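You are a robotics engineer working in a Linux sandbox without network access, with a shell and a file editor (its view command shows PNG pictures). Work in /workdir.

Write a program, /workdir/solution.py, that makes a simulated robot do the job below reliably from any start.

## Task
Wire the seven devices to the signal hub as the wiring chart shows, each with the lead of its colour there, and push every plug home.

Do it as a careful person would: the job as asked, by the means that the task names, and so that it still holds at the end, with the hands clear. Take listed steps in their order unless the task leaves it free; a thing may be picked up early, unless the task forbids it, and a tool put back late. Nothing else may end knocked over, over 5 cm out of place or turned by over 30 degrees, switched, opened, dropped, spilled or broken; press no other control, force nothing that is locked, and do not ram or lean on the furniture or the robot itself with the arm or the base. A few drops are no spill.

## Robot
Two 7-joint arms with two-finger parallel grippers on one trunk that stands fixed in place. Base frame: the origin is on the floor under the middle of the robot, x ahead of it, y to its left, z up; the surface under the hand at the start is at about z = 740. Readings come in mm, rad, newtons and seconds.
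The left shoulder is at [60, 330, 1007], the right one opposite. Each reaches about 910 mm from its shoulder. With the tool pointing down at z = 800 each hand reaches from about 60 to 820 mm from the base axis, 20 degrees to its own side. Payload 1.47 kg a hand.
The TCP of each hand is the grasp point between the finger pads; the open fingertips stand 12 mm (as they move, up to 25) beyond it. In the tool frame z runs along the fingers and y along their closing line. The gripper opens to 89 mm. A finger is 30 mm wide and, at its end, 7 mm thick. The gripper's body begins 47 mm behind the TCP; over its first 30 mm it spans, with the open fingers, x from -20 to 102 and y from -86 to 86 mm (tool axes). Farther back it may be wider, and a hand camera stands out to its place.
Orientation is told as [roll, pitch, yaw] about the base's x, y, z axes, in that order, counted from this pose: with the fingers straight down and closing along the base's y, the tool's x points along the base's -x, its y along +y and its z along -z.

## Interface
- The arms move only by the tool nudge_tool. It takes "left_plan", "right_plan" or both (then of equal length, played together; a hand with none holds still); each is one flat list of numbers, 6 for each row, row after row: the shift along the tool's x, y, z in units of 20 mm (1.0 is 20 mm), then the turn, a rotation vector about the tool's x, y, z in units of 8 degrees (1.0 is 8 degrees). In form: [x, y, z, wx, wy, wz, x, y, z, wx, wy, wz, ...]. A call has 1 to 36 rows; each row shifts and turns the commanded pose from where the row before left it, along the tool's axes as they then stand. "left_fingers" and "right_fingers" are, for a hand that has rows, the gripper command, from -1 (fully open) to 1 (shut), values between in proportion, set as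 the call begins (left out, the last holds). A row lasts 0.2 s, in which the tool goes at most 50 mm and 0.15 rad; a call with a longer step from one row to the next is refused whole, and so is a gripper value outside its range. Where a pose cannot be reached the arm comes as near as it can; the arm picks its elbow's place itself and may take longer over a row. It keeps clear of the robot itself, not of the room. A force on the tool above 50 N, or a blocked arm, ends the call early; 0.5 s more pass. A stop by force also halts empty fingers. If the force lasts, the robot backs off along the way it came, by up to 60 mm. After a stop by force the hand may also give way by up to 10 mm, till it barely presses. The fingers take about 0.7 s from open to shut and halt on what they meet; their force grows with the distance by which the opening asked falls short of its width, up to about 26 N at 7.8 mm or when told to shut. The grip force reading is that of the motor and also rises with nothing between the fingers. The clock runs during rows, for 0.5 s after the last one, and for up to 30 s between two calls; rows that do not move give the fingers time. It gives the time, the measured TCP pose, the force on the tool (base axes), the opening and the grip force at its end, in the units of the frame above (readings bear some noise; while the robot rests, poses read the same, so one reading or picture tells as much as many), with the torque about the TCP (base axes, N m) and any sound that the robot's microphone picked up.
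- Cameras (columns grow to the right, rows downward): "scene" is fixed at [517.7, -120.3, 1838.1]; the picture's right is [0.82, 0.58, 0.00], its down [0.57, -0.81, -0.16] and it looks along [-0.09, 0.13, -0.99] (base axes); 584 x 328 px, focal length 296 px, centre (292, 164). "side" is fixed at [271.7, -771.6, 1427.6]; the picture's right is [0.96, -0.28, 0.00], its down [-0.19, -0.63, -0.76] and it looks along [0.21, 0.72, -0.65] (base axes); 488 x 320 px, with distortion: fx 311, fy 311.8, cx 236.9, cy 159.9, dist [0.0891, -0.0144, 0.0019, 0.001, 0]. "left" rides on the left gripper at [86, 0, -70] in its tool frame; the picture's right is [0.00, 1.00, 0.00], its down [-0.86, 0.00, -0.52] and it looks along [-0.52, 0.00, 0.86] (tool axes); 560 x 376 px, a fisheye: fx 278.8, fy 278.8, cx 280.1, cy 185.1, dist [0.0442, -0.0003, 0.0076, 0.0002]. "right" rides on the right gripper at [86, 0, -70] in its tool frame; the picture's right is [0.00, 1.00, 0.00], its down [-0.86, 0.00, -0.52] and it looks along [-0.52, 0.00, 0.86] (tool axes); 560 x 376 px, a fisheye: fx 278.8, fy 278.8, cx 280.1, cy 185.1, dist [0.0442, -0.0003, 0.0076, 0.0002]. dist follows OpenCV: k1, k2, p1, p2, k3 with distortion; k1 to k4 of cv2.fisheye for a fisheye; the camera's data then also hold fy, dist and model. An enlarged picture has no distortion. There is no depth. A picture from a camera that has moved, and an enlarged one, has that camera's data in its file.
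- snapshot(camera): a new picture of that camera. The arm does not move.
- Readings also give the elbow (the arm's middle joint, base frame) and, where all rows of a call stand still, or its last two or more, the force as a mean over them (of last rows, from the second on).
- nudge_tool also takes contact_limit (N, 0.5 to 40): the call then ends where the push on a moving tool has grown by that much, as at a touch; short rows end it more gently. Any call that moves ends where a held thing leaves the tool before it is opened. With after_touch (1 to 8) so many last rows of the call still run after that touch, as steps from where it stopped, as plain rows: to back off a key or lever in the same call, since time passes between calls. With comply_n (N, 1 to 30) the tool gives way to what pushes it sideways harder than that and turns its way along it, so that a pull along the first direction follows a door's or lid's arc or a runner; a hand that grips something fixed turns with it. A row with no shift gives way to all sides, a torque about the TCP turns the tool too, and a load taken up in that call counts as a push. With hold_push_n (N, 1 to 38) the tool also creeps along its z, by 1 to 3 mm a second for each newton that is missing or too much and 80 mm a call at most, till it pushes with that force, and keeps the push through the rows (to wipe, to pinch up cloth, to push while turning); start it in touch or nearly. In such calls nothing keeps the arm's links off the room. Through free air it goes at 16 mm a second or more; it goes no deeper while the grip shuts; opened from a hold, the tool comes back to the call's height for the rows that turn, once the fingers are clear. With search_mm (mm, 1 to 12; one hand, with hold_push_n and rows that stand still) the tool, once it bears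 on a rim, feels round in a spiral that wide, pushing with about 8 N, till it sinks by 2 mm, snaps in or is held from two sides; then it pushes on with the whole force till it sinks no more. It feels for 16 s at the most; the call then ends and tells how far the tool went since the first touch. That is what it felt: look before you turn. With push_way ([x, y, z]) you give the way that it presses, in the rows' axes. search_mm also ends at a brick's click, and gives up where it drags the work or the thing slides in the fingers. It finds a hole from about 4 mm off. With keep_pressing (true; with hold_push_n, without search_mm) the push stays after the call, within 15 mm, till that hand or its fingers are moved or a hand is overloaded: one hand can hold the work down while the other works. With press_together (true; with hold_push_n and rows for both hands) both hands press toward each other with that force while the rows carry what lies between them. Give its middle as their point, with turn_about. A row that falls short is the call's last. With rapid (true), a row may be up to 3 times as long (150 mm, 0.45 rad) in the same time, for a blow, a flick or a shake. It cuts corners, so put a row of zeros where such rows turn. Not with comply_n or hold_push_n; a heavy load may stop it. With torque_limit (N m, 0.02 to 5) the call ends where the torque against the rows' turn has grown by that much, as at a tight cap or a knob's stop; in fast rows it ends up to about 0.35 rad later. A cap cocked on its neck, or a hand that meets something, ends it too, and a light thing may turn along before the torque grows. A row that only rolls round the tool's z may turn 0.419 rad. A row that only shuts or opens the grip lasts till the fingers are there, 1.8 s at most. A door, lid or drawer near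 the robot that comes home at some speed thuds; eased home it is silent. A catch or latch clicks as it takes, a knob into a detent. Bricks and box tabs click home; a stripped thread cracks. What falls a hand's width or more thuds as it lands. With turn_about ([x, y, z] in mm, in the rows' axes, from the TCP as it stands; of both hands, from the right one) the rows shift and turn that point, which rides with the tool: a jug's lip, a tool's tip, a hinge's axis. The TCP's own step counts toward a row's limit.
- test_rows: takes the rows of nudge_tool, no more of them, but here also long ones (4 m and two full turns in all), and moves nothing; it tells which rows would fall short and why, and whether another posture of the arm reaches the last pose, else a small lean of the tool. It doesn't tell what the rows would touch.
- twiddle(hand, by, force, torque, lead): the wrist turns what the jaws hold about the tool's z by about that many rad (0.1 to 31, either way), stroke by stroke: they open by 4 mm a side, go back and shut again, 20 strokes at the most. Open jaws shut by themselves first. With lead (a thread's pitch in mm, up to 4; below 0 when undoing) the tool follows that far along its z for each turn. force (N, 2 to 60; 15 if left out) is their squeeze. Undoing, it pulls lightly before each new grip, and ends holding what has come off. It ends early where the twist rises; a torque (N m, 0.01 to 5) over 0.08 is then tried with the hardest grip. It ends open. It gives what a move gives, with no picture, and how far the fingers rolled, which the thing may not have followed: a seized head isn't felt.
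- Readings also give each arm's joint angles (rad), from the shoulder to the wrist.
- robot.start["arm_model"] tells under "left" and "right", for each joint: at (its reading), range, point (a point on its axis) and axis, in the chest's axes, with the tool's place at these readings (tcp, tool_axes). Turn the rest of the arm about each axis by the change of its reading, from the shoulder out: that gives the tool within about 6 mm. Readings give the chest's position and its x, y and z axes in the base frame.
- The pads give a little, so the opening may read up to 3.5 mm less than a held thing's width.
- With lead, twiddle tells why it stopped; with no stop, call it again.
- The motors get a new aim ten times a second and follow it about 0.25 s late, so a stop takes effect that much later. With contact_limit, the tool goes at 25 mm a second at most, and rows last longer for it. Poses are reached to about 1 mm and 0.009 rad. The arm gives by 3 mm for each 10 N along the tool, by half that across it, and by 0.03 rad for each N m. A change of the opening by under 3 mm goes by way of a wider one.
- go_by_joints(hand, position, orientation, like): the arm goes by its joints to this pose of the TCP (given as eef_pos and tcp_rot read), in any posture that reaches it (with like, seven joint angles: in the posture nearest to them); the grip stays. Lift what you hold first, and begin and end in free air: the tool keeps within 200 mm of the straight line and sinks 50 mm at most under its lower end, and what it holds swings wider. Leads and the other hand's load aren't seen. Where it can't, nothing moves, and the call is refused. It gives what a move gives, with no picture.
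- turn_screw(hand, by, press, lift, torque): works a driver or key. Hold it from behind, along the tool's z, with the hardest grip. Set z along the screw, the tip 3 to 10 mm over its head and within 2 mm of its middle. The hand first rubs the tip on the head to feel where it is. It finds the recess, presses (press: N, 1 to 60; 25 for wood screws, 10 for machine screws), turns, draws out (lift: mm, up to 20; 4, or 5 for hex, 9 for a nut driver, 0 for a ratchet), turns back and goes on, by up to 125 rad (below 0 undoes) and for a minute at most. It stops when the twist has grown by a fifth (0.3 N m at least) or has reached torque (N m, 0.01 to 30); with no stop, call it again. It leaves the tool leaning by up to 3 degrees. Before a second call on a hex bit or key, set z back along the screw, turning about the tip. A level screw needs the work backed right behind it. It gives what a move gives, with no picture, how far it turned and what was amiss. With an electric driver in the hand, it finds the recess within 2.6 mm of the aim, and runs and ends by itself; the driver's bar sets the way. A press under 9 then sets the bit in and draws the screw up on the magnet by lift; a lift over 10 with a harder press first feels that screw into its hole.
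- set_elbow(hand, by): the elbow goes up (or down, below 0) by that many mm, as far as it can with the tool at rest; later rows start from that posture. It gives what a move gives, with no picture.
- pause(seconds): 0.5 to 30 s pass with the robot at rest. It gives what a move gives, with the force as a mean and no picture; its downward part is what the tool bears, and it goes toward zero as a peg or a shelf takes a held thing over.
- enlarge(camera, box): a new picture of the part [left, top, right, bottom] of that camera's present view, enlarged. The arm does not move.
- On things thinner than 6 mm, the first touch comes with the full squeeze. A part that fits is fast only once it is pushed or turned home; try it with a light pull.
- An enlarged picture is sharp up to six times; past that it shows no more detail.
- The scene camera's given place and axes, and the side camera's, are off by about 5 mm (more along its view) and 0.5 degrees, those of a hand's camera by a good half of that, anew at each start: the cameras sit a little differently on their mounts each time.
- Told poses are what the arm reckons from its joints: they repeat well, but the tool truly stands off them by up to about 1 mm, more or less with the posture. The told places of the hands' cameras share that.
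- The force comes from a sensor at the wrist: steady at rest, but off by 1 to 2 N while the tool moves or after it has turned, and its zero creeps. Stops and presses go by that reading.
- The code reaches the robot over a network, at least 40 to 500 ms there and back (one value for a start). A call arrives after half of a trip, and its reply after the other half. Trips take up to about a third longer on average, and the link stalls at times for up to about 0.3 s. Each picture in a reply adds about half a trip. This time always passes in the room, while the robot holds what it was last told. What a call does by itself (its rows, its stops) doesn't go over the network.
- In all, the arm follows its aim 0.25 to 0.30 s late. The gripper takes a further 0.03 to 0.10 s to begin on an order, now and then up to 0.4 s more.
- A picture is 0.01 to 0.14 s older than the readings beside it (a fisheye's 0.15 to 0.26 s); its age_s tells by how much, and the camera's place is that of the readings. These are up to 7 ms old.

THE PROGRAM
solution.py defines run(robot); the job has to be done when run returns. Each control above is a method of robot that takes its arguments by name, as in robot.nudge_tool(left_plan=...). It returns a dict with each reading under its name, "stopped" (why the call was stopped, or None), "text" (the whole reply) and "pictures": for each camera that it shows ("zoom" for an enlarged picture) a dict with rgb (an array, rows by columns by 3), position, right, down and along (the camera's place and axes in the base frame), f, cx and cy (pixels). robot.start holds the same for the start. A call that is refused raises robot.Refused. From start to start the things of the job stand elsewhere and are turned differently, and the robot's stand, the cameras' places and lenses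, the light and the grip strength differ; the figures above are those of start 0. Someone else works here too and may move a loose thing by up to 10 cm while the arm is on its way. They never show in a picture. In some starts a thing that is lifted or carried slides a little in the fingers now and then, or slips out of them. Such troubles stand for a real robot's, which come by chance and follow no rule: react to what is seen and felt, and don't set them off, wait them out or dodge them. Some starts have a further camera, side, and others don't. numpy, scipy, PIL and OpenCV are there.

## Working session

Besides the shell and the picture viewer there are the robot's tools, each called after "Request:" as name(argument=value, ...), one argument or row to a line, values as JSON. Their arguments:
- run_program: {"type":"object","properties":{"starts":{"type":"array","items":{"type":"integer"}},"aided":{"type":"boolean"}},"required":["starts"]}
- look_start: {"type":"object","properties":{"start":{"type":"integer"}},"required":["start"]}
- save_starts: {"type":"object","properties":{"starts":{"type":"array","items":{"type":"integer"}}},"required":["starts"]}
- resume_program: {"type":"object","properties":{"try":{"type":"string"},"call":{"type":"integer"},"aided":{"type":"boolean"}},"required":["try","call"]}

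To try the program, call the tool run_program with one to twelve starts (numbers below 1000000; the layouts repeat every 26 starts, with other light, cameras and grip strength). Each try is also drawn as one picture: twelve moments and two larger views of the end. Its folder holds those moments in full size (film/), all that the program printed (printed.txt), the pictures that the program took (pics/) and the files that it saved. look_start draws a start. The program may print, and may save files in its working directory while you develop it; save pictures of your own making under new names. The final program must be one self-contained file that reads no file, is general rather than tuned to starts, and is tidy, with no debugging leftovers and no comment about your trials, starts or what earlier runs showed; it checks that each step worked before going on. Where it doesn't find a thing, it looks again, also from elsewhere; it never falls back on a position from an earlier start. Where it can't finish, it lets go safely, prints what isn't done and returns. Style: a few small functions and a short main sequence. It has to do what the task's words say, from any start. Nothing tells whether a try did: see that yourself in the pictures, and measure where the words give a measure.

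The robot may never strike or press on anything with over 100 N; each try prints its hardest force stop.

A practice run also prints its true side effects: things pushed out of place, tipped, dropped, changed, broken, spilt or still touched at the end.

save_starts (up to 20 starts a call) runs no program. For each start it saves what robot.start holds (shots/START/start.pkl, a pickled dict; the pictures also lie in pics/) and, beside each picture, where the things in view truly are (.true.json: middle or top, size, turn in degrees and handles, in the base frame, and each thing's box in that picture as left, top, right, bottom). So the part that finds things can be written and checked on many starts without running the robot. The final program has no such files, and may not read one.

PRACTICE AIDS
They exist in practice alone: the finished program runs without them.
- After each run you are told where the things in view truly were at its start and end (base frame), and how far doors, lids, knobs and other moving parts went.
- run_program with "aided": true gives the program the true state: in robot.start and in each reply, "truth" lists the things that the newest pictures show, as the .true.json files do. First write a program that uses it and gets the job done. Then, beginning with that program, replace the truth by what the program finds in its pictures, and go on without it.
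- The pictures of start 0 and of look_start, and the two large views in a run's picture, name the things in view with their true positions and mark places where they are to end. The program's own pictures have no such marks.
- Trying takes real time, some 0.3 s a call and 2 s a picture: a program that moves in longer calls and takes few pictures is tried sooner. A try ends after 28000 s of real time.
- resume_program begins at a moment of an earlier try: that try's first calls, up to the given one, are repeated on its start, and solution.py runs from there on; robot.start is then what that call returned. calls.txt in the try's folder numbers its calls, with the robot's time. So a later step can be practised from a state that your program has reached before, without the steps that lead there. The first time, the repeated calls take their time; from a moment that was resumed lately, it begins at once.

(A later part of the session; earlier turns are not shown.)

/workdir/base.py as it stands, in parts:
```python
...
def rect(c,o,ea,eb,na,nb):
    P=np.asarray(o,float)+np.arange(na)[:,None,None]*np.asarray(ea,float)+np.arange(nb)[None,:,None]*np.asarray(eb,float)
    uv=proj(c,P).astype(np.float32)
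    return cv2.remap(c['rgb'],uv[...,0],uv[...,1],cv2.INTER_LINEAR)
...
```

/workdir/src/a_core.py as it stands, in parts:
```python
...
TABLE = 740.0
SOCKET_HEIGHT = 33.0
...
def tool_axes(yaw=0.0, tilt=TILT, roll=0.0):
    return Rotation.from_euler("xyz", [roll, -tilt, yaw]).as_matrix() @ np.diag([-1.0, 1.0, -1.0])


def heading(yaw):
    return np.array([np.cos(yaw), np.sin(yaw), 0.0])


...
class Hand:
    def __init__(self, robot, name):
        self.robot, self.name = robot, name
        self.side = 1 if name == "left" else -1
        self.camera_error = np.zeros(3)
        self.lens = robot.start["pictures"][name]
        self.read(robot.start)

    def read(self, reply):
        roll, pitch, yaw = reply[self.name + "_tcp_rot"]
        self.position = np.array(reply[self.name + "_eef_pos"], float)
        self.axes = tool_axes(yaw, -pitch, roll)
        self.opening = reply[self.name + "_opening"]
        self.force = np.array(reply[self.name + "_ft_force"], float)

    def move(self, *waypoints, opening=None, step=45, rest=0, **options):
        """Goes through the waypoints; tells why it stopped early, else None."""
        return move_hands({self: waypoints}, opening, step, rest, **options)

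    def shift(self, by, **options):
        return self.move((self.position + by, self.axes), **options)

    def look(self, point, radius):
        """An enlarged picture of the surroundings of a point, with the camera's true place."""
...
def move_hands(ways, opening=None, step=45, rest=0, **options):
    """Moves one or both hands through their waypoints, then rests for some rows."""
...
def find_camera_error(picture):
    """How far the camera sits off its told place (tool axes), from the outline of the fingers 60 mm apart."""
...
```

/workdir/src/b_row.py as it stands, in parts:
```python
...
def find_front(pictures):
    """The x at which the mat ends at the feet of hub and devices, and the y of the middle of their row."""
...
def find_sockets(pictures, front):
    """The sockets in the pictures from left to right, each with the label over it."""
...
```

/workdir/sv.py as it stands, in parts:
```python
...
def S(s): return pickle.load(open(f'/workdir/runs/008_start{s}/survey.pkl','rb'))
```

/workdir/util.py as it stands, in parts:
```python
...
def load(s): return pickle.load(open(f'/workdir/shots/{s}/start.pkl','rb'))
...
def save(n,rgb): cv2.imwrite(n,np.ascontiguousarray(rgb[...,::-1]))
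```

```bash
cd /workdir; cat solution.py; cat base.py; cat util.py; cat sv.py; cat t1.py; cat mont.py
```

```text
import numpy as np, cv2, time, pickle
from scipy.spatial.transform import Rotation as Rot
R0=np.diag([-1.,1,-1])
def rot(roll=0,pitch=0,yaw=0): return Rot.from_euler('xyz',[roll,pitch,yaw]).as_matrix()@R0
def pose(r,h): return np.array(r[h+'_eef_pos'],float), rot(*r[h+'_tcp_rot'])
def rows(p,R,way,step=45,turn=0.14):
    out=[]
    for q,Q in way:
        q=np.asarray(q,float)
        w=Rot.from_matrix(R.T@Q).as_rotvec()
        n=max(1,int(np.ceil(max(np.linalg.norm(q-p)/step,np.linalg.norm(w)/turn))))
        d=(q-p)/n; dR=Rot.from_rotvec(w/n).as_matrix()
        for i in range(n):
            out+=list(R.T@d/20)+list(w/n/np.radians(8)); R=R@dR
        p=q
    return [float(x) for x in out]
class Arm:
    def __init__(s,robot,h): s.robot=robot; s.h=h; s.p,s.R=pose(robot.start,h)
    def go(s,way,fingers=None,step=45,still=0,tag='',**k):
        plan=rows(s.p,s.R,way,step)+[0.]*6*still
        if fingers is not None: k[s.h+'_fingers']=fingers
        r=s.robot.nudge_tool(**{s.h+'_plan':plan},**k)
        s.p,s.R=pose(r,s.h); h=s.h
        extra=[l for l in r['text'].split('\n') if not l.startswith(('left_','right_','chest','t:',h+' joints allow'))]
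        print(tag,'t',r['t'],'want',np.round(way[-1][0],1) if way else '', 'at',r[h+'_eef_pos'],r[h+'_tcp_rot'],'F',r[h+'_ft_force'],'M',r[h+'_moment'],'op',r[h+'_opening'],r[h+'_grasp_force'],r['stopped'],extra)
        return r
def fing(mm): return float(np.clip(1-2*mm/88.9,-1,1))
def proj(c,P):
    d=np.asarray(P,float)-c['position']; z=np.maximum(d@c['along'],1e-3)
    return np.stack([c['f']*(d@c['right'])/z+c['cx'],c['f']*(d@c['down'])/z+c['cy']],-1)
def rect(c,o,ea,eb,na,nb):
    P=np.asarray(o,float)+np.arange(na)[:,None,None]*np.asarray(ea,float)+np.arange(nb)[None,:,None]*np.asarray(eb,float)
    uv=proj(c,P).astype(np.float32)
    return cv2.remap(c['rgb'],uv[...,0],uv[...,1],cv2.INTER_LINEAR)
def both(robot,L,A,wl,wr,fl=None):
    a=rows(L.p,L.R,wl); b=rows(A.p,A.R,wr); n=max(len(a),len(b))
    k={} if fl is None else dict(left_fingers=fl,right_fingers=fl)
    r=robot.nudge_tool(left_plan=a+[0.]*(n-len(a)),right_plan=b+[0.]*(n-len(b)),**k)
    L.p,L.R=pose(r,'left'); A.p,A.R=pose(r,'right'); print(r['t'],L.p,A.p,r['stopped']); return r
def run(robot):
    L=Arm(robot,'left'); A=Arm(robot,'right'); D={}
    def shot(n,h,box,r):
        c=robot.enlarge(camera=h,box=box)['pictures']['zoom']; c['state']={k:v for k,v in r.items() if k.startswith(h)}; D[n+'_'+h]=c; return c
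    Q=rot(0,-0.26,0)
    r=both(robot,L,A,[([420,220,1000],Q)],[([420,-200,1000],Q)],fing(10))
    prof=0
    for h,y in (('left',370),('right',50)):
        c=shot('first',h,[92,0,468,376],r)
        o=rect(c,[500,y,740],[1,0,0],[0,-1,0],300,350).astype(float)
        prof=prof+((o[...,1]>1.5*o[...,0]+5)&(o[...,1]>o[...,2])).mean(1)
    k=np.r_[np.ones(12),-np.ones(12)]
    face=500+12+int(np.argmax(np.correlate(prof,k,'valid'))); print('face',face); D['face']=face
    Q=rot(0,0,0)
    r=both(robot,L,A,[([face-235,280,1050],Q)],[([face-235,-220,1050],Q)])
    for h in ('left','right'): shot('over',h,[92,0,468,376],r)
    r=both(robot,L,A,[([face-230,280,850],Q)],[([face-230,-220,850],Q)],fing(60))
    for h in ('left','right'): shot('fing',h,[160,136,400,376],r)
    Q=rot(0,-0.44,0)
    r=both(robot,L,A,[([face-110,360,866],Q)],[([face-110,-110,866],Q)],fing(10))
    for h in ('left','right'): shot('rowa',h,[100,10,460,370],r)
    r=both(robot,L,A,[([face-110,130,866],Q)],[([face-110,-330,866],Q)])
    for h in ('left','right'): shot('rowb',h,[100,10,460,370],r)
    r=both(robot,L,A,[([face-160,50,1000],rot(0,-0.96,0))],[([face-200,-330,1000],Q)])
    shot('chart','left',[130,0,430,300],r)
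    pickle.dump(D,open('survey.pkl','wb'))
import numpy as np, cv2, time, pickle
from scipy.spatial.transform import Rotation as Rot
R0=np.diag([-1.,1,-1])
def rot(roll=0,pitch=0,yaw=0): return Rot.from_euler('xyz',[roll,pitch,yaw]).as_matrix()@R0
def pose(r,h): return np.array(r[h+'_eef_pos'],float), rot(*r[h+'_tcp_rot'])
def rows(p,R,way,step=45,turn=0.14):
    out=[]
    for q,Q in way:
        q=np.asarray(q,float)
        w=Rot.from_matrix(R.T@Q).as_rotvec()
        n=max(1,int(np.ceil(max(np.linalg.norm(q-p)/step,np.linalg.norm(w)/turn))))
        d=(q-p)/n; dR=Rot.from_rotvec(w/n).as_matrix()
        for i in range(n):
            out+=list(R.T@d/20)+list(w/n/np.radians(8)); R=R@dR
        p=q
    return [float(x) for x in out]
class Arm:
    def __init__(s,robot,h): s.robot=robot; s.h=h; s.p,s.R=pose(robot.start,h)
    def go(s,way,fingers=None,step=45,still=0,tag='',**k):
        plan=rows(s.p,s.R,way,step)+[0.]*6*still
        if fingers is not None: k[s.h+'_fingers']=fingers
        r=s.robot.nudge_tool(**{s.h+'_plan':plan},**k)
        s.p,s.R=pose(r,s.h); h=s.h
        extra=[l for l in r['text'].split('\n') if not l.startswith(('left_','right_','chest','t:',h+' joints allow'))]
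        print(tag,'t',r['t'],'want',np.round(way[-1][0],1) if way else '', 'at',r[h+'_eef_pos'],r[h+'_tcp_rot'],'F',r[h+'_ft_force'],'M',r[h+'_moment'],'op',r[h+'_opening'],r[h+'_grasp_force'],r['stopped'],extra)
        return r
def fing(mm): return float(np.clip(1-2*mm/88.9,-1,1))
def proj(c,P):
    d=np.asarray(P,float)-c['position']; z=np.maximum(d@c['along'],1e-3)
    return np.stack([c['f']*(d@c['right'])/z+c['cx'],c['f']*(d@c['down'])/z+c['cy']],-1)
def rect(c,o,ea,eb,na,nb):
    P=np.asarray(o,float)+np.arange(na)[:,None,None]*np.asarray(ea,float)+np.arange(nb)[None,:,None]*np.asarray(eb,float)
    uv=proj(c,P).astype(np.float32)
    return cv2.remap(c['rgb'],uv[...,0],uv[...,1],cv2.INTER_LINEAR)
def both(robot,L,A,wl,wr,fl=None):
    a=rows(L.p,L.R,wl); b=rows(A.p,A.R,wr); n=max(len(a),len(b))
    k={} if fl is None else dict(left_fingers=fl,right_fingers=fl)
    r=robot.nudge_tool(left_plan=a+[0.]*(n-len(a)),right_plan=b+[0.]*(n-len(b)),**k)
    L.p,L.R=pose(r,'left'); A.p,A.R=pose(r,'right'); print(r['t'],L.p,A.p,r['stopped']); return r
import pickle, numpy as np, cv2, json
def load(s): return pickle.load(open(f'/workdir/shots/{s}/start.pkl','rb'))
def project(p, P):
    P=np.asarray(P,float)
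    d=P-np.asarray(p['position']); x=d@np.asarray(p['right']); y=d@np.asarray(p['down']); z=d@np.asarray(p['along'])
    m=p.get('model')
    if m=='fisheye':
        r=np.hypot(x,y)+1e-9; th=np.arctan2(r,z); k=p['dist']; t2=th*th
        td=th*(1+t2*(k[0]+t2*(k[1]+t2*(k[2]+t2*k[3])))); u=x/r*td; v=y/r*td
    else:
        u=x/z; v=y/z
        if m=='radial':
            k1,k2,p1,p2,k3=p['dist']; r2=u*u+v*v; g=1+r2*(k1+r2*(k2+r2*k3))
            u,v=u*g+2*p1*u*v+p2*(r2+2*u*u), v*g+p1*(r2+2*v*v)+2*p2*u*v
    return np.stack([p['f']*u+p['cx'], p.get('fy',p['f'])*v+p['cy']],-1)
def ortho(p,z=745,x0=850,x1=200,y0=600,y1=-600,res=1.0):
    xs=np.arange(x0,x1,-res); ys=np.arange(y0,y1,-res)
    P=np.stack(np.broadcast_arrays(xs[:,None],ys[None,:],z),-1)
    uv=project(p,P).astype(np.float32)
    return cv2.remap(p['rgb'],uv[...,0],uv[...,1],cv2.INTER_CUBIC)
def save(n,rgb): cv2.imwrite(n,np.ascontiguousarray(rgb[...,::-1]))
from base import *
from util import save
def S(s): return pickle.load(open(f'/workdir/runs/008_start{s}/survey.pkl','rb'))
exec(open('src/a_core.py').read()+open('src/b_row.py').read())
from sv import S,pose
np.set_printoptions(suppress=True,linewidth=200,precision=1)
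for s in range(12):
    D=S(s); e={h:find_camera_error(D['fing_'+h])[0] for h in ('left','right')}
    def C(n):
        h=n.split('_')[1]; c=dict(D[n]); c['position']=c['position']+pose(c['state'],h)[1]@e[h]; return c
    f,y=find_front([C('first_left'),C('first_right')])
    so=find_sockets([C(n) for n in ('rowa_left','rowb_left','rowa_right','rowb_right')],f)
    c=np.array([k.centre for k in so])
    print(s,f,y,len(so),c[0,1].round(),-np.diff(c[:,1]),c[:,2].mean().round(1),c[:,2].std().round(1))
import sys,glob,cv2,numpy as np
def mont(files,out,w=420,cols=4):
    ims=[]
    for f in files:
        i=cv2.imread(f); s=w/max(i.shape[:2]); i=cv2.resize(i,None,fx=s,fy=s,interpolation=cv2.INTER_AREA if s<1 else cv2.INTER_CUBIC)
        cv2.putText(i,f.split('/')[-1][:-4],(3,14),0,0.5,(255,255,255),1); ims.append(i)
    H=max(i.shape[0] for i in ims)
    ims=[cv2.copyMakeBorder(i,0,H-i.shape[0],0,w-i.shape[1],0) for i in ims]
    while len(ims)%cols: ims.append(ims[0]*0)
    cv2.imwrite(out,np.vstack([np.hstack(ims[j:j+cols]) for j in range(0,len(ims),cols)]))
if __name__=='__main__':
    mont(sys.argv[3:],'/workdir/view/a.png',int(sys.argv[1]),int(sys.argv[2]))
```

View /workdir/start0/pics/000_scene.png

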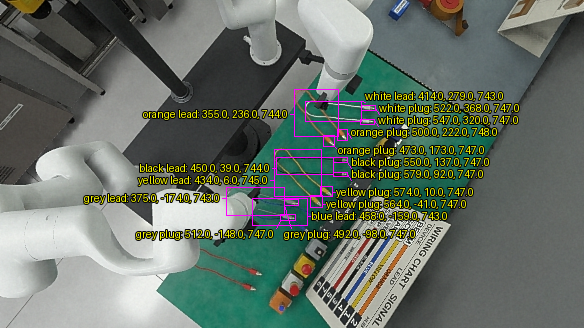

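```bash
cd /workdir; cat > t2.py <<'E'
exec(open('src/a_core.py').read()+open('src/b_row.py').read())
from sv import S,pose,rect
from util import save
ims=[]
for s in range(12):
    D=S(s); f=D['face']
    a=rect(D['over_left'],[f+40,600,745],[-1.5,0,0],[0,-1.5,0],330,780)
    b=rect(D['over_right'],[f+40,600,745],[-1.5,0,0],[0,-1.5,0],330,780)
    o=a.copy(); o[:,380:]=b[:,380:]
    cv2.putText(o,str(s),(5,20),0,0.7,(255,255,255),2)
    ims.append(o)
save('view/a.png',np.vstack([np.hstack(ims[i:i+2]) for i in range(0,6,2)]))
save('view/b.png',np.vstack([np.hstack(ims[i:i+2]) for i in range(6,12,2)]))
E
python3 t2.py
```

```text
(no output)
```

View /workdir/view/a.png

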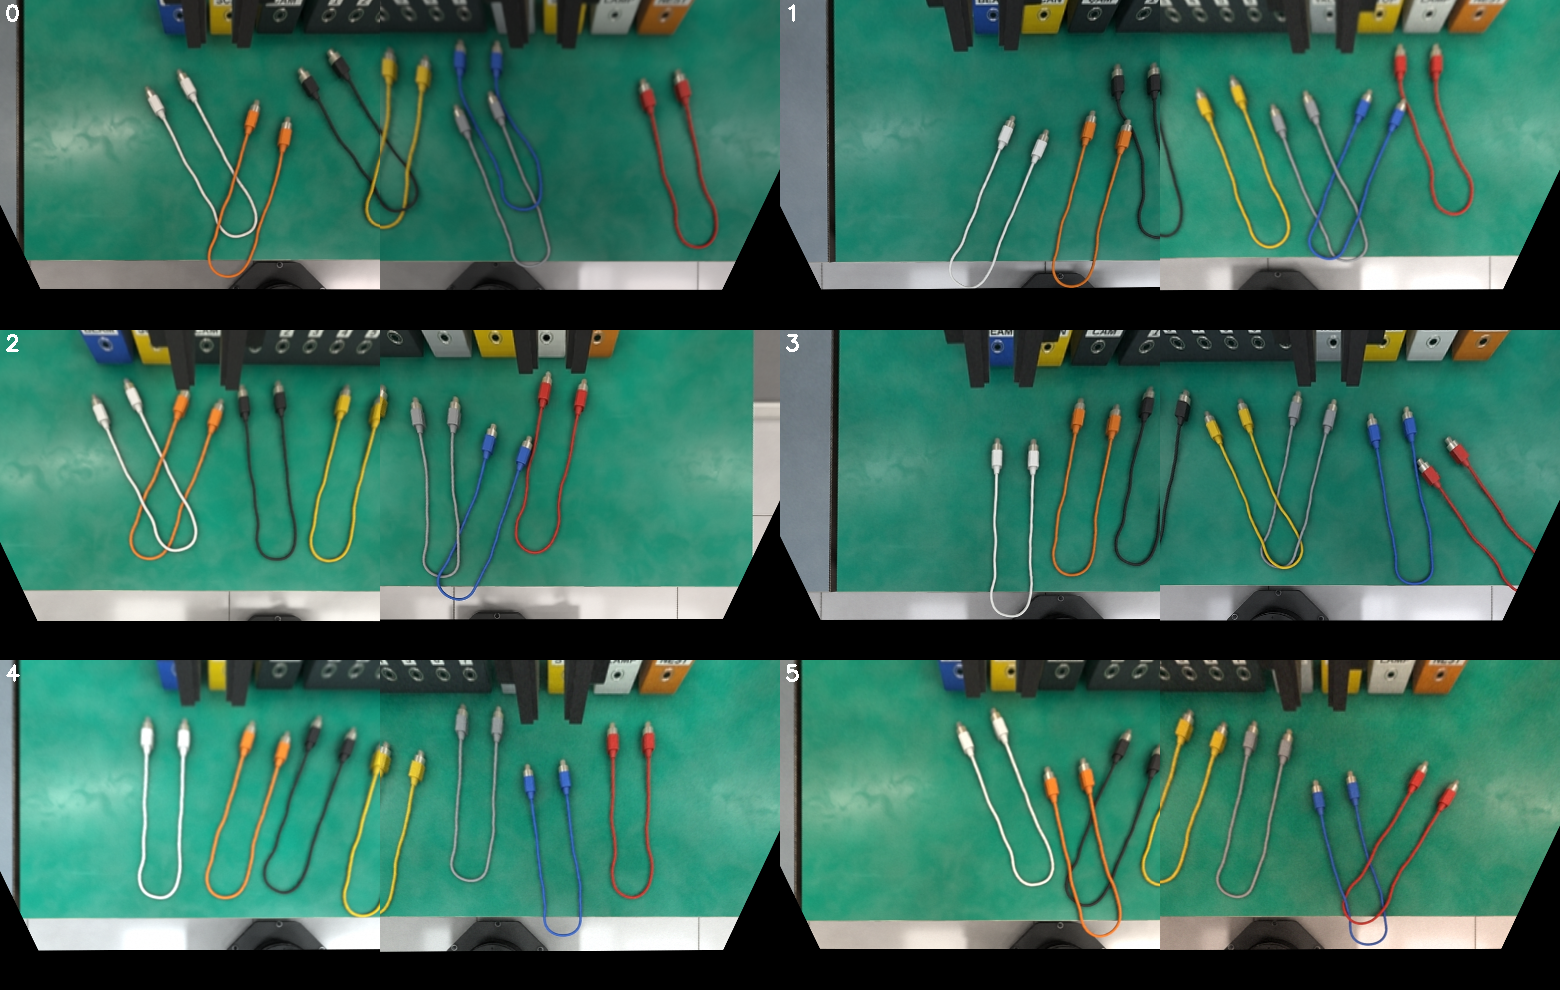

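View /workdir/view/b.png

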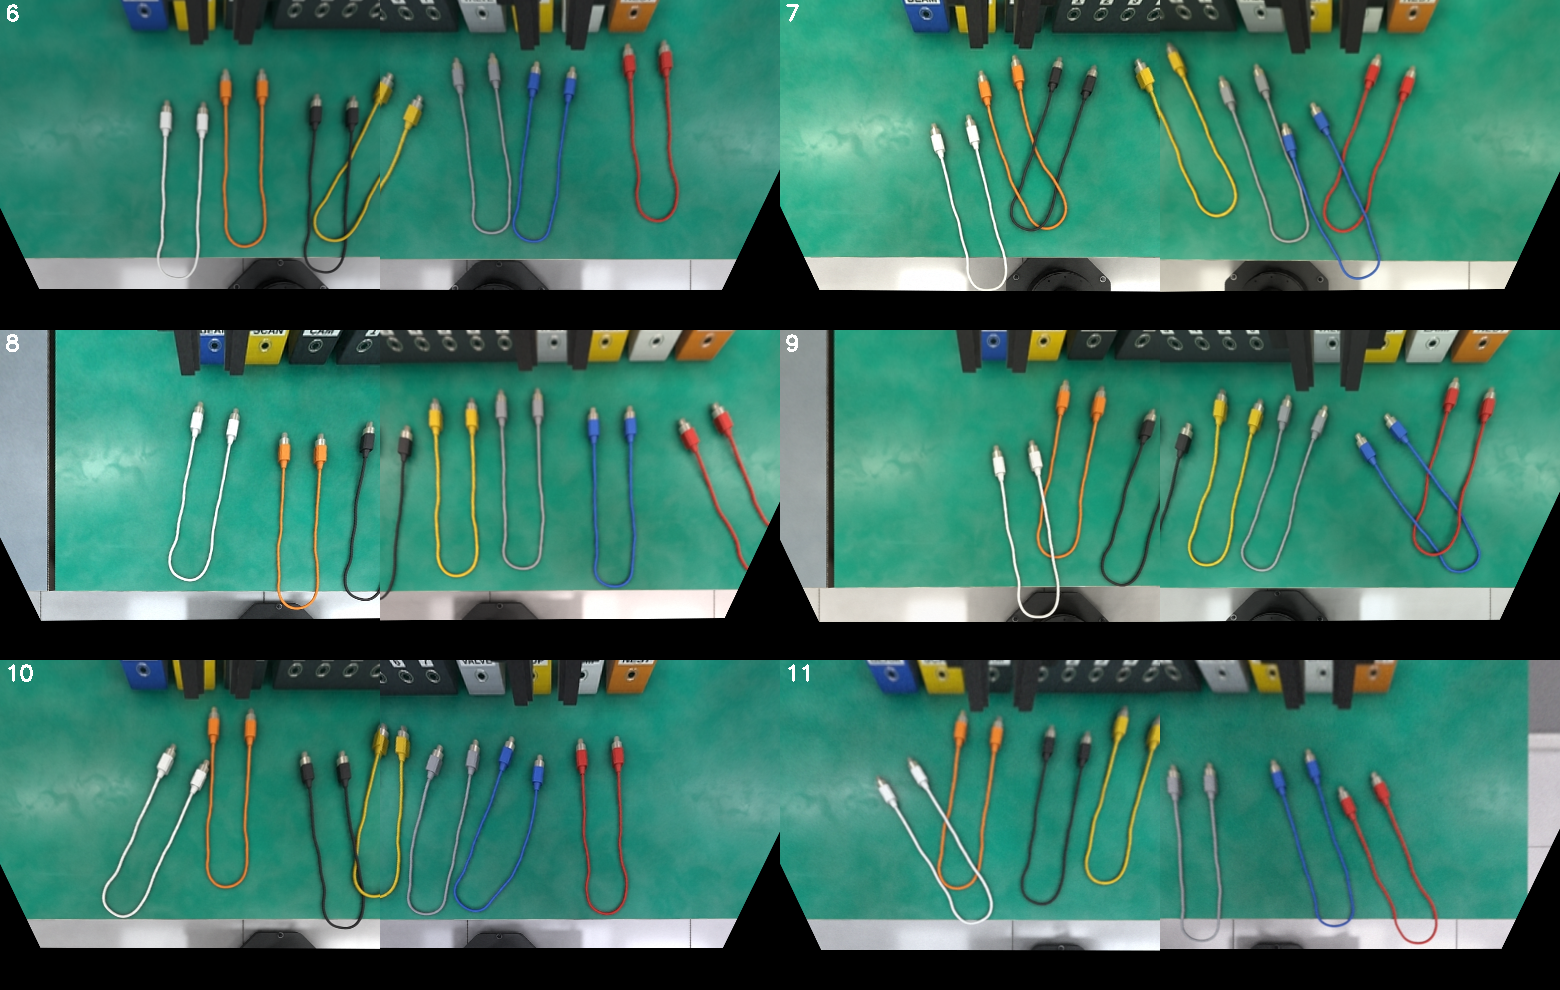

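```bash
cd /workdir; mkdir -p dev; cat > dev/log.py <<'E'


# ---------------------------------------------------------------- dev hooks
import pickle, time, traceback
np.set_printoptions(suppress=True, linewidth=220, precision=1)
_LOG = open("log.txt", "a")
def log(*a):
    print(*a, file=_LOG, flush=True)
def keep(name, thing):
    pickle.dump(thing, open(name + ".pkl", "wb"))
class Logged:
    def __init__(s, robot):
        s.robot = robot; s.start = robot.start; s.Refused = robot.Refused; s.n = 0; s.last = robot.start; s.pics = 0
    def __getattr__(s, name):
        def call(**k):
            r = getattr(s.robot, name)(**k); s.n += 1
            if name in ("enlarge", "snapshot"):
                s.pics += 1
                log(f"   #{s.n} {name} {k}")
                return r
            s.last = r
            extra = [l for l in r["text"].split("\n") if not l.startswith(("left_", "right_", "chest", "t:", "left joints", "right joints")) and l.strip()]
            opts = {a: (round(b, 2) if isinstance(b, float) else b) for a, b in k.items() if not a.endswith("_plan")}
            for h in ("left", "right"):
                if (h + "_plan" in k or k.get("hand") == h or name == "pause") and h + "_eef_pos" in r:
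                    log(f"   #{s.n} t{r['t']:.0f} {h[0]} rows{len(k.get(h+'_plan', []))//6} {opts} at {r[h+'_eef_pos']} {r[h+'_tcp_rot']} F{r[h+'_ft_force']} op{r[h+'_opening']} {r['stopped'] or ''} {extra or ''}")
            return r
        return call
E
cat > dev/e1.py <<'E'

def survey(hands):
    move_hands({h: [(np.array([420, 210 * h.side, 1000]), tool_axes(0, 0.26))] for h in hands}, opening=10, rest=1)
    first = [h.look(np.array([650, h.position[1], TABLE]), 1000) for h in hands]
    front, middle = find_front(first)
    move_hands({h: [(np.array([front - 230, 250 * h.side, 850]), tool_axes(0, 0))] for h in hands}, opening=60, rest=2)
    for h in hands:
        h.camera_error, sc = find_camera_error(h.robot.enlarge(camera=h.name, box=[160, 136, 400, 376])["pictures"]["zoom"])
        log("camera", h.camera_error, sc)
    pictures = []
    for ys in ((290, -95), (95, -290)):
        move_hands({h: [(np.array([front - 120, middle + y, 871]), tool_axes(0, 0.78))] for h, y in zip(hands, ys)}, opening=0, rest=2)
        pictures += [h.look(np.array([front, h.position[1], 780]), 170) for h in hands]
    keep("rows", (front, middle, pictures))
    sockets = find_sockets(pictures, front)
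    cam = pictures[0]["position"]
    z = np.median([s.centre[2] for s in sockets])
    front2 = cam[0] + (front - cam[0]) * (cam[2] - TABLE - SOCKET_HEIGHT) / (cam[2] - z)
    sockets = find_sockets(pictures, front2)
    log("front", front, front2, middle, len(sockets), np.array([s.centre for s in sockets]).T)
    return front2, sockets

def run(robot):
    robot = Logged(robot)
    L, R = hands = Hand(robot, "left"), Hand(robot, "right")
    truth = robot.start["truth"]
    log(truth)
    front, sockets = survey(hands)
    move_hands({h: [(np.array([front - 200, 310 * h.side, 1070]), tool_axes(0, 0))] for h in hands}, rest=1)
    keep("over", [h.look(np.array([front - 150, h.position[1], TABLE]), 1000) for h in hands])
    keep("state", (front, [s.centre for s in sockets], [h.camera_error for h in hands], truth))
E
cat src/a_core.py src/b_row.py dev/log.py dev/e1.py > solution.py; python3 -c "import ast;ast.parse(open('solution.py').read())"; cat shots/4/pics/000_scene.true.json | head -c 1500
```

```text
{"time_s": 0.0, "things": [{"name": "white lead", "centre": [417.0, 356.0, 743.0], "corners": [[322.0, 344.0, 742.0], [529.0, 324.0, 747.0], [531.0, 378.0, 747.0], [325.0, 383.0, 742.0]], "top_z": 748.0, "box": [166, 126, 210, 186]}, {"name": "white plug", "centre": [555.0, 376.0, 747.0], "size": [15.0, 15.0, 52.0], "yaw": -93.0, "tilt": 90, "foot_top_z": [740.0, 755.0]}, {"name": "white plug", "centre": [553.0, 322.0, 747.0], "size": [15.0, 15.0, 52.0], "yaw": -93.0, "tilt": 90, "foot_top_z": [740.0, 755.0]}, {"name": "orange lead", "centre": [412.0, 241.0, 743.0], "corners": [[321.0, 244.0, 742.0], [513.0, 183.0, 747.0], [528.0, 235.0, 747.0], [331.0, 286.0, 742.0]], "top_z": 748.0, "box": [195, 140, 248, 197]}, {"name": "orange plug", "centre": [551.0, 228.0, 747.0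], "size": [15.0, 15.0, 52.0], "yaw": -107.0, "tilt": 90, "foot_top_z": [740.0, 755.0]}, {"name": "orange plug", "centre": [536.0, 176.0, 747.0], "size": [15.0, 15.0, 52.0], "yaw": -107.0, "tilt": 90, "foot_top_z": [740.0, 755.0], "box": [247, 137, 259, 150]}, {"name": "black lead", "centre": [421.0, 149.0, 743.0], "corners": [[325.0, 163.0, 742.0], [519.0, 87.0, 747.0], [536.0, 138.0, 747.0], [340.0, 200.0, 742.0]], "top_z": 748.0, "box": [222, 147, 276, 204]}, {"name": "black plug", "centre": [559.0, 130.0, 747.0], "size": [15.0, 15.0, 52.0], "yaw": -109.0, "tilt": 90, "foot_top_z": [740.0, 755.0], "box": [263, 135, 275, 148]}, {"name": "black plug", "centre": [542.0, 79.0, 747.0], "size": [15.0, 15.0, 52.0], "
```

Request:
run_program(
  starts=[4],
  aided=true,
)

```text
start 4: the program ran to its end; ended at 18 s after 15 calls; force stops 0; side effects: none; picture: runs/009_start4/film.png
truly, at the start (base frame, mm): white lead middle [417.0, 356.0, 743.0]; white plug middle [555.0, 376.0, 747.0], turned -93.0 degrees; white plug middle [553.0, 322.0, 747.0], turned -93.0 degrees; orange lead middle [412.0, 241.0, 743.0]; orange plug middle [551.0, 228.0, 747.0], turned -107.0 degrees; orange plug middle [536.0, 176.0, 747.0], turned -107.0 degrees; black lead middle [421.0, 149.0, 743.0]; black plug middle [559.0, 130.0, 747.0], turned -109.0 degrees; black plug middle [542.0, 79.0, 747.0], turned -109.0 degrees; yellow lead middle [385.0, 38.0, 743.0]; yellow plug middle [524.0, 31.0, 747.0], turned -104.0 degrees; yellow plug middle [512.0, -21.0, 747.0], turned -104.0 degrees; grey lead middle [442.0, -106.0, 743.0]; grey plug middle [581.0, -89.0, 747.0], turned -94.0 degrees; grey plug middle [577.0, -142.0, 747.0], turned -94.0 degrees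; blue lead middle [358.0, -235.0, 743.0]
truly, at the end (base frame, mm): white lead middle [417.0, 356.0, 743.0]; white plug middle [555.0, 376.0, 747.0], turned -93.0 degrees; white plug middle [553.0, 322.0, 747.0], turned -93.0 degrees; orange lead middle [412.0, 241.0, 743.0]; orange plug middle [551.0, 228.0, 747.0], turned -107.0 degrees; orange plug middle [536.0, 176.0, 747.0], turned -107.0 degrees; black lead middle [421.0, 149.0, 743.0]; black plug middle [559.0, 130.0, 747.0], turned -109.0 degrees; black plug middle [542.0, 79.0, 747.0], turned -109.0 degrees; yellow lead middle [385.0, 38.0, 743.0]; yellow plug middle [524.0, 31.0, 747.0], turned -104.0 degrees; yellow plug middle [512.0, -21.0, 747.0], turned -104.0 degrees; grey lead middle [442.0, -106.0, 743.0]; grey plug middle [581.0, -89.0, 747.0], turned -94.0 degrees; grey plug middle [577.0, -142.0, 747.0], turned -94.0 degrees; blue lead middle [358.0, -235.0, 743.0]
```

```bash
cd /workdir; grep -v "^\[{" runs/009_start4/log.txt | cut -c1-330; ls runs/009_start4 runs/009_start4/pics; python3 mont.py 400 4 runs/009_start4/pics/*zoom.png
```

```text
   #1 t1 l rows3 {'left_fingers': 0.78, 'right_fingers': 0.78} at [419.8, 209.5, 1000.0] [0.002, -0.26, 0.0] F[0.2, -0.5, 0.2] op9.2  
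   #1 t1 r rows3 {'left_fingers': 0.78, 'right_fingers': 0.78} at [420.0, -210.2, 1000.2] [0.002, -0.258, -0.003] F[0.3, -0.4, -0.2] op10.4  
   #2 enlarge {'camera': 'left', 'box': [92, 0, 468, 376]}
   #3 enlarge {'camera': 'right', 'box': [92, 0, 468, 376]}
   #4 t4 l rows6 {'left_fingers': -0.35, 'right_fingers': -0.35} at [402.1, 250.5, 850.0] [-0.004, -0.003, 0.002] F[0.1, -0.4, 0.3] op60.4  
   #4 t4 r rows6 {'left_fingers': -0.35, 'right_fingers': -0.35} at [402.3, -250.7, 850.3] [-0.004, 0.002, 0.004] F[0.1, 0.1, 0.0] op60.0  
   #5 enlarge {'camera': 'left', 'box': [160, 136, 400, 376]}
camera [-1.8  0.   4.3] 0.5695019960403442
   #6 enlarge {'camera': 'right', 'box': [160, 136, 400, 376]}
camera [-0.7  1.7 -5.3] 0.6077925562858582
   #7 t8 l rows8 {'left_fingers': 1.0, 'right_fingers': 1.0} at [512.3, 288.3, 870.2] [0.0, -0.778, -0.003] F[0.2, -1.3, 0.2] op0.0  
   #7 t8 r rows8 {'left_fingers': 1.0, 'right_fingers': 1.0} at [512.2, -95.5, 871.0] [0.0, -0.782, -0.004] F[0.1, -0.2, 0.2] op0.0  
   #8 enlarge {'camera': 'left', 'box': [111, 0, 450, 340]}
   #9 enlarge {'camera': 'right', 'box': [111, 0, 450, 340]}
   #10 t11 l rows7 {'left_fingers': 1.0, 'right_fingers': 1.0} at [512.1, 94.1, 871.2] [0.002, -0.777, -0.004] F[0.4, -0.9, 0.1] op0.0  
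   #10 t11 r rows7 {'left_fingers': 1.0, 'right_fingers': 1.0} at [511.9, -292.1, 870.5] [0.002, -0.784, 0.0] F[0.3, 0.1, 0.6] op0.0  
   #11 enlarge {'camera': 'left', 'box': [111, 0, 450, 339]}
   #12 enlarge {'camera': 'right', 'box': [110, 0, 450, 339]}
front 632.0 632.0 -1.0 14 [[ 632.   632.   632.   632.   632.   632.   632.   632.   632.   632.   632.   632.   632.   632. ]
 [ 327.4  257.9  188.3  120.3   82.3   44.3    6.8  -32.9  -70.9 -108.9 -176.9 -246.6 -316.6 -386.6]
 [ 773.5  773.   773.5  773.   773.   773.   773.   773.5  773.5  773.5  773.   773.   773.   773.5]]
   #13 t17 l rows8 {} at [430.9, 310.0, 1070.0] [-0.005, -0.002, -0.002] F[-0.1, -0.2, 0.3] op0.0  
   #13 t17 r rows8 {} at [433.1, -309.0, 1070.7] [0.005, 0.003, 0.0] F[0.1, 0.4, 0.4] op0.0  
   #14 enlarge {'camera': 'left', 'box': [93, 0, 469, 376]}
   #15 enlarge {'camera': 'right', 'box': [91, 0, 467, 376]}
runs/009_start4:
calls.txt
film
film.png
log.txt
over.pkl
pics
printed.txt
rows.pkl
solution.py
state.pkl

runs/009_start4/pics:
000_left.json
000_left.png
000_right.json
000_right.png
000_scene.json
000_scene.png
000_side.json
000_side.png
002_zoom.json
002_zoom.png
003_zoom.json
003_zoom.png
005_zoom.json
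005_zoom.png
006_zoom.json
006_zoom.png
009_zoom.json
009_zoom.png
010_zoom.json
010_zoom.png
012_zoom.json
012_zoom.png
013_zoom.json
013_zoom.png
016_zoom.json
016_zoom.png
017_zoom.json
017_zoom.png
```

View /workdir/view/a.png

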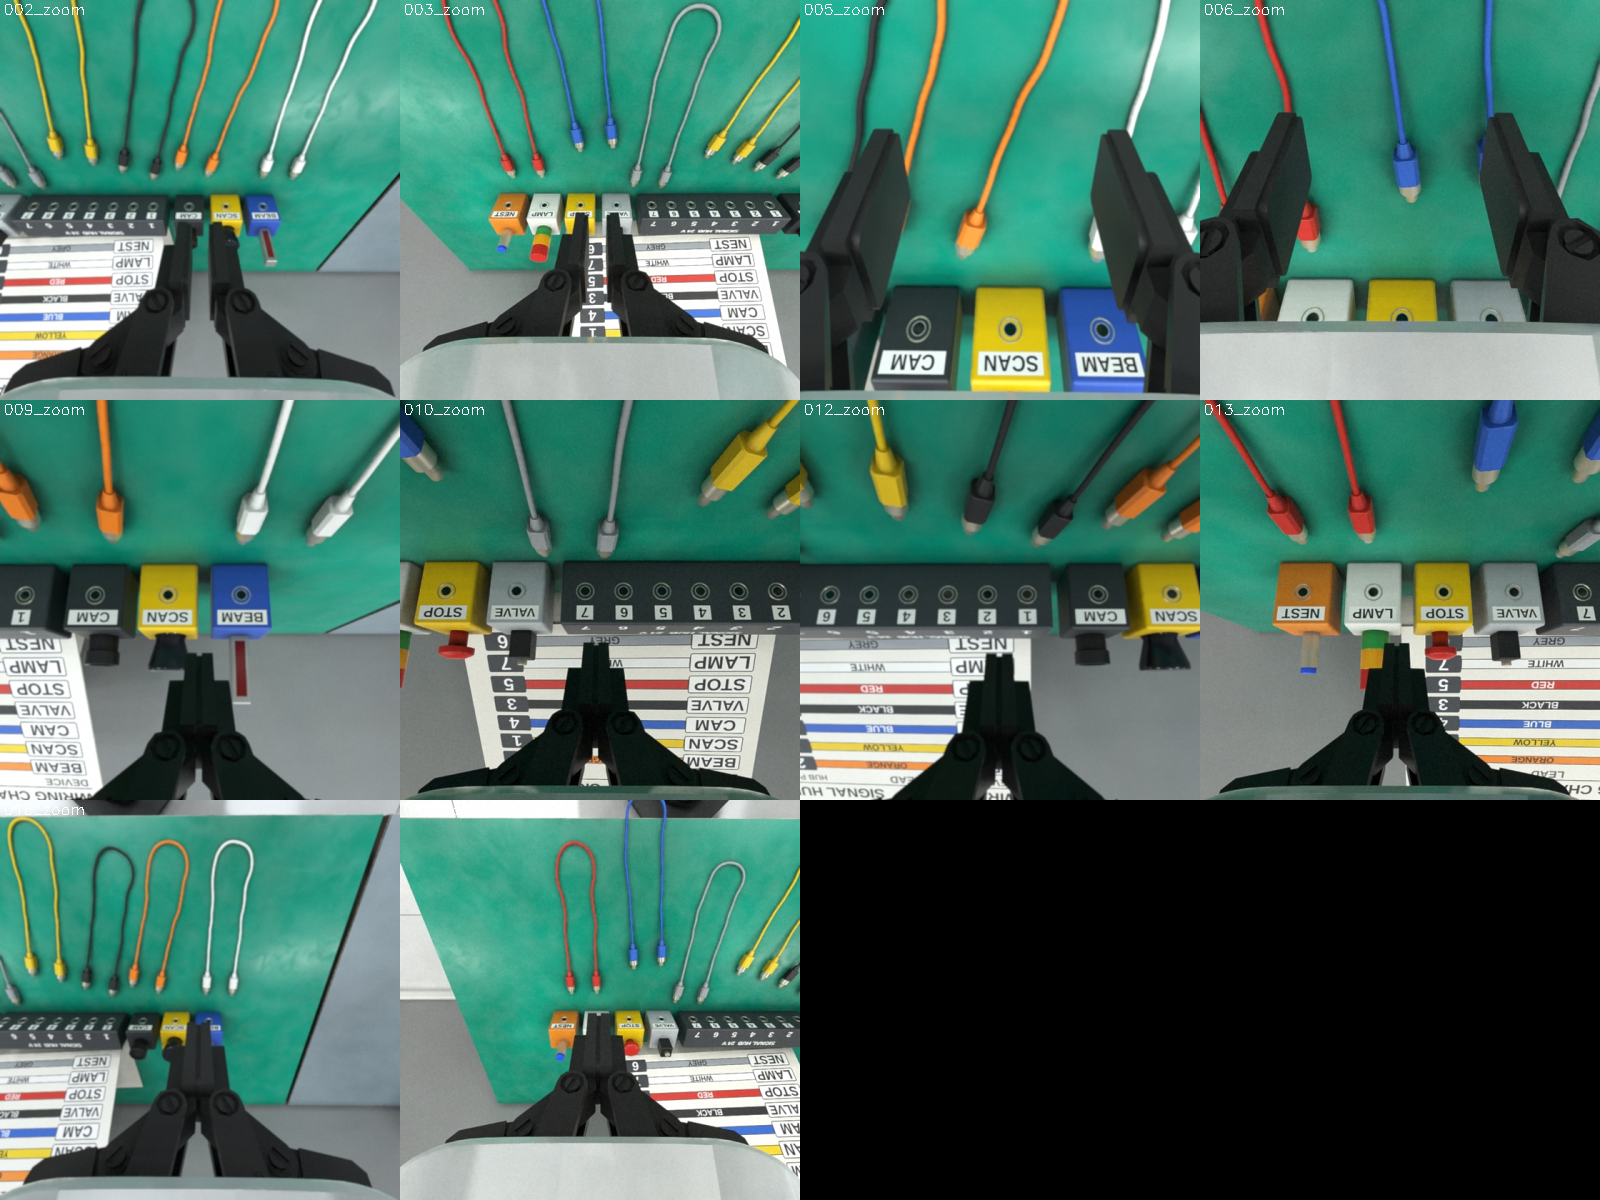

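```bash
cd /workdir; cut -c1-100 runs/009_start4/calls.txt; cat > dev/e2.py <<'E'

def run(robot):
    robot = Logged(robot)
    L, R = hands = Hand(robot, "left"), Hand(robot, "right")
E
sed -i 's/self.lens = robot.start\["pictures"\]\[name\]/self.lens = robot.start["pictures"].get(name) or LENS/' src/a_core.py; python3 - <<'E'
import pickle
s=pickle.load(open('shots/4/start.pkl','rb'))
p=s['pictures']['left']; print({k:v for k,v in p.items() if k!='rgb'})
for i in range(26):
    s=pickle.load(open(f'shots/{i}/start.pkl','rb'))
    print([ (round(s['pictures'][h]['f'],1),round(s['pictures'][h]['cx'],1),round(s['pictures'][h]['cy'],1),s['pictures'][h]['rgb'].shape[:2]) for h in ('left','right')])
E
cat runs/009_start4/pics/016_zoom.json
```

```text
1 1.3 s nudge_tool
2 1.6 s enlarge
3 1.9 s enlarge
4 4.1 s nudge_tool
5 4.4 s enlarge
6 4.8 s enlarge
7 8.4 s nudge_tool
8 8.7 s enlarge
9 9.1 s enlarge
10 11.4 s nudge_tool
11 11.7 s enlarge
12 12.0 s enlarge
13 17.2 s nudge_tool
14 17.4 s enlarge
15 17.8 s enlarge
{'position': array([ 347.9,  161.3, 1096.8]), 'right': array([-2.2e-03,  1.0e+00, -3.0e-04]), 'down': array([0.8556, 0.0021, 0.5175]), 'along': array([ 5.175e-01,  8.000e-04, -8.556e-01]), 'f': 278.8, 'cx': 280.1, 'cy': 185.1, 'fy': 278.8, 'dist': array([ 0.0442, -0.0003,  0.0076,  0.0002]), 'model': 'fisheye', 'age_s': 0.156}
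[(278.8, 280.1, 185.1, (376, 560)), (278.8, 280.1, 185.1, (376, 560))]
[(278.8, 280.1, 185.1, (376, 560)), (278.8, 280.1, 185.1, (376, 560))]
[(278.8, 280.1, 185.1, (376, 560)), (278.8, 280.1, 185.1, (376, 560))]
[(278.8, 280.1, 185.1, (376, 560)), (278.8, 280.1, 185.1, (376, 560))]
[(278.8, 280.1, 185.1, (376, 560)), (278.8, 280.1, 185.1, (376, 560))]
[(278.8, 280.1, 185.1, (376, 560)), (278.8, 280.1, 185.1, (376, 560))]
[(278.8, 280.1, 185.1, (376, 560)), (278.8, 280.1, 185.1, (376, 560))]
[(278.8, 280.1, 185.1, (376, 560)), (278.8, 280.1, 185.1, (376, 560))]
[(278.8, 280.1, 185.1, (376, 560)), (278.8, 280.1, 185.1, (376, 560))]
[(278.8, 280.1, 185.1, (376, 560)), (278.8, 280.1, 185.1, (376, 560))]
[(278.8, 280.1, 185.1, (376, 560)), (278.8, 280.1, 185.1, (376, 560))]
[(278.8, 280.1, 185.1, (376, 560)), (278.8, 280.1, 185.1, (376, 560))]
[(278.8, 280.1, 185.1, (376, 560)), (278.8, 280.1, 185.1, (376, 560))]
[(278.8, 280.1, 185.1, (376, 560)), (278.8, 280.1, 185.1, (376, 560))]
[(278.8, 280.1, 185.1, (376, 560)), (278.8, 280.1, 185.1, (376, 560))]
[(278.8, 280.1, 185.1, (376, 560)), (278.8, 280.1, 185.1, (376, 560))]
[(278.8, 280.1, 185.1, (376, 560)), (278.8, 280.1, 185.1, (376, 560))]
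[(278.8, 280.1, 185.1, (376, 560)), (278.8, 280.1, 185.1, (376, 560))]
[(278.8, 280.1, 185.1, (376, 560)), (278.8, 280.1, 185.1, (376, 560))]
[(278.8, 280.1, 185.1, (376, 560)), (278.8, 280.1, 185.1, (376, 560))]
[(278.8, 280.1, 185.1, (376, 560)), (278.8, 280.1, 185.1, (376, 560))]
[(278.8, 280.1, 185.1, (376, 560)), (278.8, 280.1, 185.1, (376, 560))]
[(278.8, 280.1, 185.1, (376, 560)), (278.8, 280.1, 185.1, (376, 560))]
[(278.8, 280.1, 185.1, (376, 560)), (278.8, 280.1, 185.1, (376, 560))]
[(278.8, 280.1, 185.1, (376, 560)), (278.8, 280.1, 185.1, (376, 560))]
[(278.8, 280.1, 185.1, (376, 560)), (278.8, 280.1, 185.1, (376, 560))]
{"position": [345.3, 309.7, 1140.0], "right": [0.0003, 1.0, -0.0029], "down": [0.8551, 0.0012, 0.5185], "along": [0.5185, -0.0026, -0.8551], "f": 302.5, "cx": 278.0, "cy": 273.9, "age_s": 0.172}
```

```bash
cd /workdir; sed -i 's/robot.start\["pictures"\].get(name) or LENS/robot.start["pictures"][name]/' src/a_core.py
python3 - <<'E'
s=open('dev/log.py').read()
s=s.replace('''s.robot = robot; s.start = robot.start;''','''s.robot = robot; s.start = dict(robot.start); lens = dict(f=278.8, cx=280.1, cy=185.1, rgb=np.zeros((376, 560, 3), np.uint8)); s.start["pictures"] = {"left": lens, "right": lens, **(robot.start.get("pictures") or {})};''')
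open('dev/log.py','w').write(s)
import pickle
f,so,e,t=pickle.load(open('runs/009_start4/state.pkl','rb')); print(e)
E
cat > dev/e2.py <<'E'

def grasp(h, centre, yaw):
    body = np.array(centre) - 5 * heading(yaw); body[2] = 747.5
    axes = tool_axes(yaw)
    tcp = body - 5.0 * heading(yaw) + 21.8 * Z
    h.move((tcp + 70 * Z - 20 * heading(yaw), axes), opening=26, rest=2)
    keep(f"hover{h.robot.n}", h.look(body, 60))
    h.move((tcp + 12 * Z, axes), rest=1)
    h.move((tcp, axes), contact_limit=4)
    h.move(opening=0, rest=3)
    offset = axes.T @ (body - h.position)
    offset = h.axes.T @ (body - h.position); offset[1] = 0
    log("offset", offset)
    h.shift(50 * Z)
    return offset

def run(robot):
    robot = Logged(robot)
    L, R = hands = Hand(robot, "left"), Hand(robot, "right")
    L.camera_error = np.array([-1.8, 0, 4.3]); R.camera_error = np.array([-0.7, 1.7, -5.3])
    h = L
    off = grasp(h, [553, 322, 747], np.radians(-3))
    axes = tool_axes()
    socket = np.array([632, 327.4, 773.2])
    def at(gap, dy=0, dz=0):
        return socket + np.array([-31 - gap, dy, dz]) - axes @ off, axes
    h.move(at(45, 0, 4), rest=3)
    keep("hand_a", (h.look(h.position + h.axes @ (off - 15 * X), 50), h.position, h.axes, off))
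    h.move(at(20, 0, -6), rest=3)
    keep("hand_b", (h.look(h.position + h.axes @ (off - 15 * X), 50), h.position, h.axes, off))
    for dy, dz in [(6, 0), (3, 0), (2, 0), (-3, 0), (-2, 0), (0, 3), (0, 2), (0, -3), (0, -2), (0, 0)]:
        h.move(at(4, dy, dz), rest=2)
        p0 = h.position.copy()
        stop = h.shift(10 * X, contact_limit=4, rest=2)
        log("TRY", dy, dz, "start err", p0 - at(4, dy, dz)[0], "depth", h.position - at(0)[0], h.force, stop)
        h.shift(-(h.position[0] - p0[0]) * X, contact_limit=10)
    h.move(at(4), rest=2)
    for k in range(12):
        stop = h.shift((8 if k == 0 else 1.5) * X, rest=2)
        log("PUSH", h.position - at(0)[0], h.force, stop)
        if h.force[0] < -24: break
    keep("hand_c", (h.look(h.position + h.axes @ (off - 15 * X), 50), h.position, h.axes, off))
    for k in range(10):
        stop = h.shift(-1.0 * X, rest=2)
        log("PULL", h.position - at(0)[0], h.force, stop)
        if h.force[0] > 20: break
E
cat src/a_core.py src/b_row.py dev/log.py dev/e2.py > solution.py
```

```text
[array([-1.82131463,  0.04714794,  4.26863308]), array([-0.72515751,  1.67694283, -5.33841302])]
```

Request:
resume_program(
  try="009_start4",
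  call=13,
)

```text
start 4: the program ran to its end; ended at 98 s after 63 calls; force stops 0; side effects: ww white b is still touched; picture: runs/010_start4/film.png
truly, at the start (base frame, mm): white lead middle [417.0, 356.0, 743.0]; white plug middle [555.0, 376.0, 747.0], turned -93.0 degrees; white plug middle [553.0, 322.0, 747.0], turned -93.0 degrees; orange lead middle [412.0, 241.0, 743.0]; orange plug middle [551.0, 228.0, 747.0], turned -107.0 degrees; orange plug middle [536.0, 176.0, 747.0], turned -107.0 degrees; black lead middle [421.0, 149.0, 743.0]; black plug middle [559.0, 130.0, 747.0], turned -109.0 degrees; black plug middle [542.0, 79.0, 747.0], turned -109.0 degrees; yellow lead middle [385.0, 38.0, 743.0]; yellow plug middle [524.0, 31.0, 747.0], turned -104.0 degrees; yellow plug middle [512.0, -21.0, 747.0], turned -104.0 degrees; grey lead middle [442.0, -106.0, 743.0]; grey plug middle [581.0, -89.0, 747.0], turned -94.0 degrees; grey plug middle [577.0, -142.0, 747.0], turned -94.0 degrees; blue lead middle [358.0, -235.0, 743.0]
truly, at the end (base frame, mm): white lead middle [463.0, 339.0, 749.0]; white plug middle [580.0, 377.0, 748.0], turned -96.0 degrees; white plug middle [614.0, 327.0, 773.0], turned -90.0 degrees; orange lead middle [412.0, 241.0, 743.0]; orange plug middle [551.0, 228.0, 747.0], turned -107.0 degrees; orange plug middle [536.0, 176.0, 747.0], turned -107.0 degrees; black lead middle [421.0, 149.0, 743.0]; black plug middle [559.0, 130.0, 747.0], turned -109.0 degrees; black plug middle [542.0, 79.0, 747.0], turned -109.0 degrees; yellow lead middle [385.0, 38.0, 743.0]; yellow plug middle [524.0, 31.0, 747.0], turned -104.0 degrees; yellow plug middle [512.0, -21.0, 747.0], turned -104.0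 degrees; grey lead middle [442.0, -106.0, 743.0]; grey plug middle [581.0, -89.0, 747.0], turned -94.0 degrees; grey plug middle [577.0, -142.0, 747.0], turned -94.0 degrees; blue lead middle [358.0, -235.0, 743.0]
```

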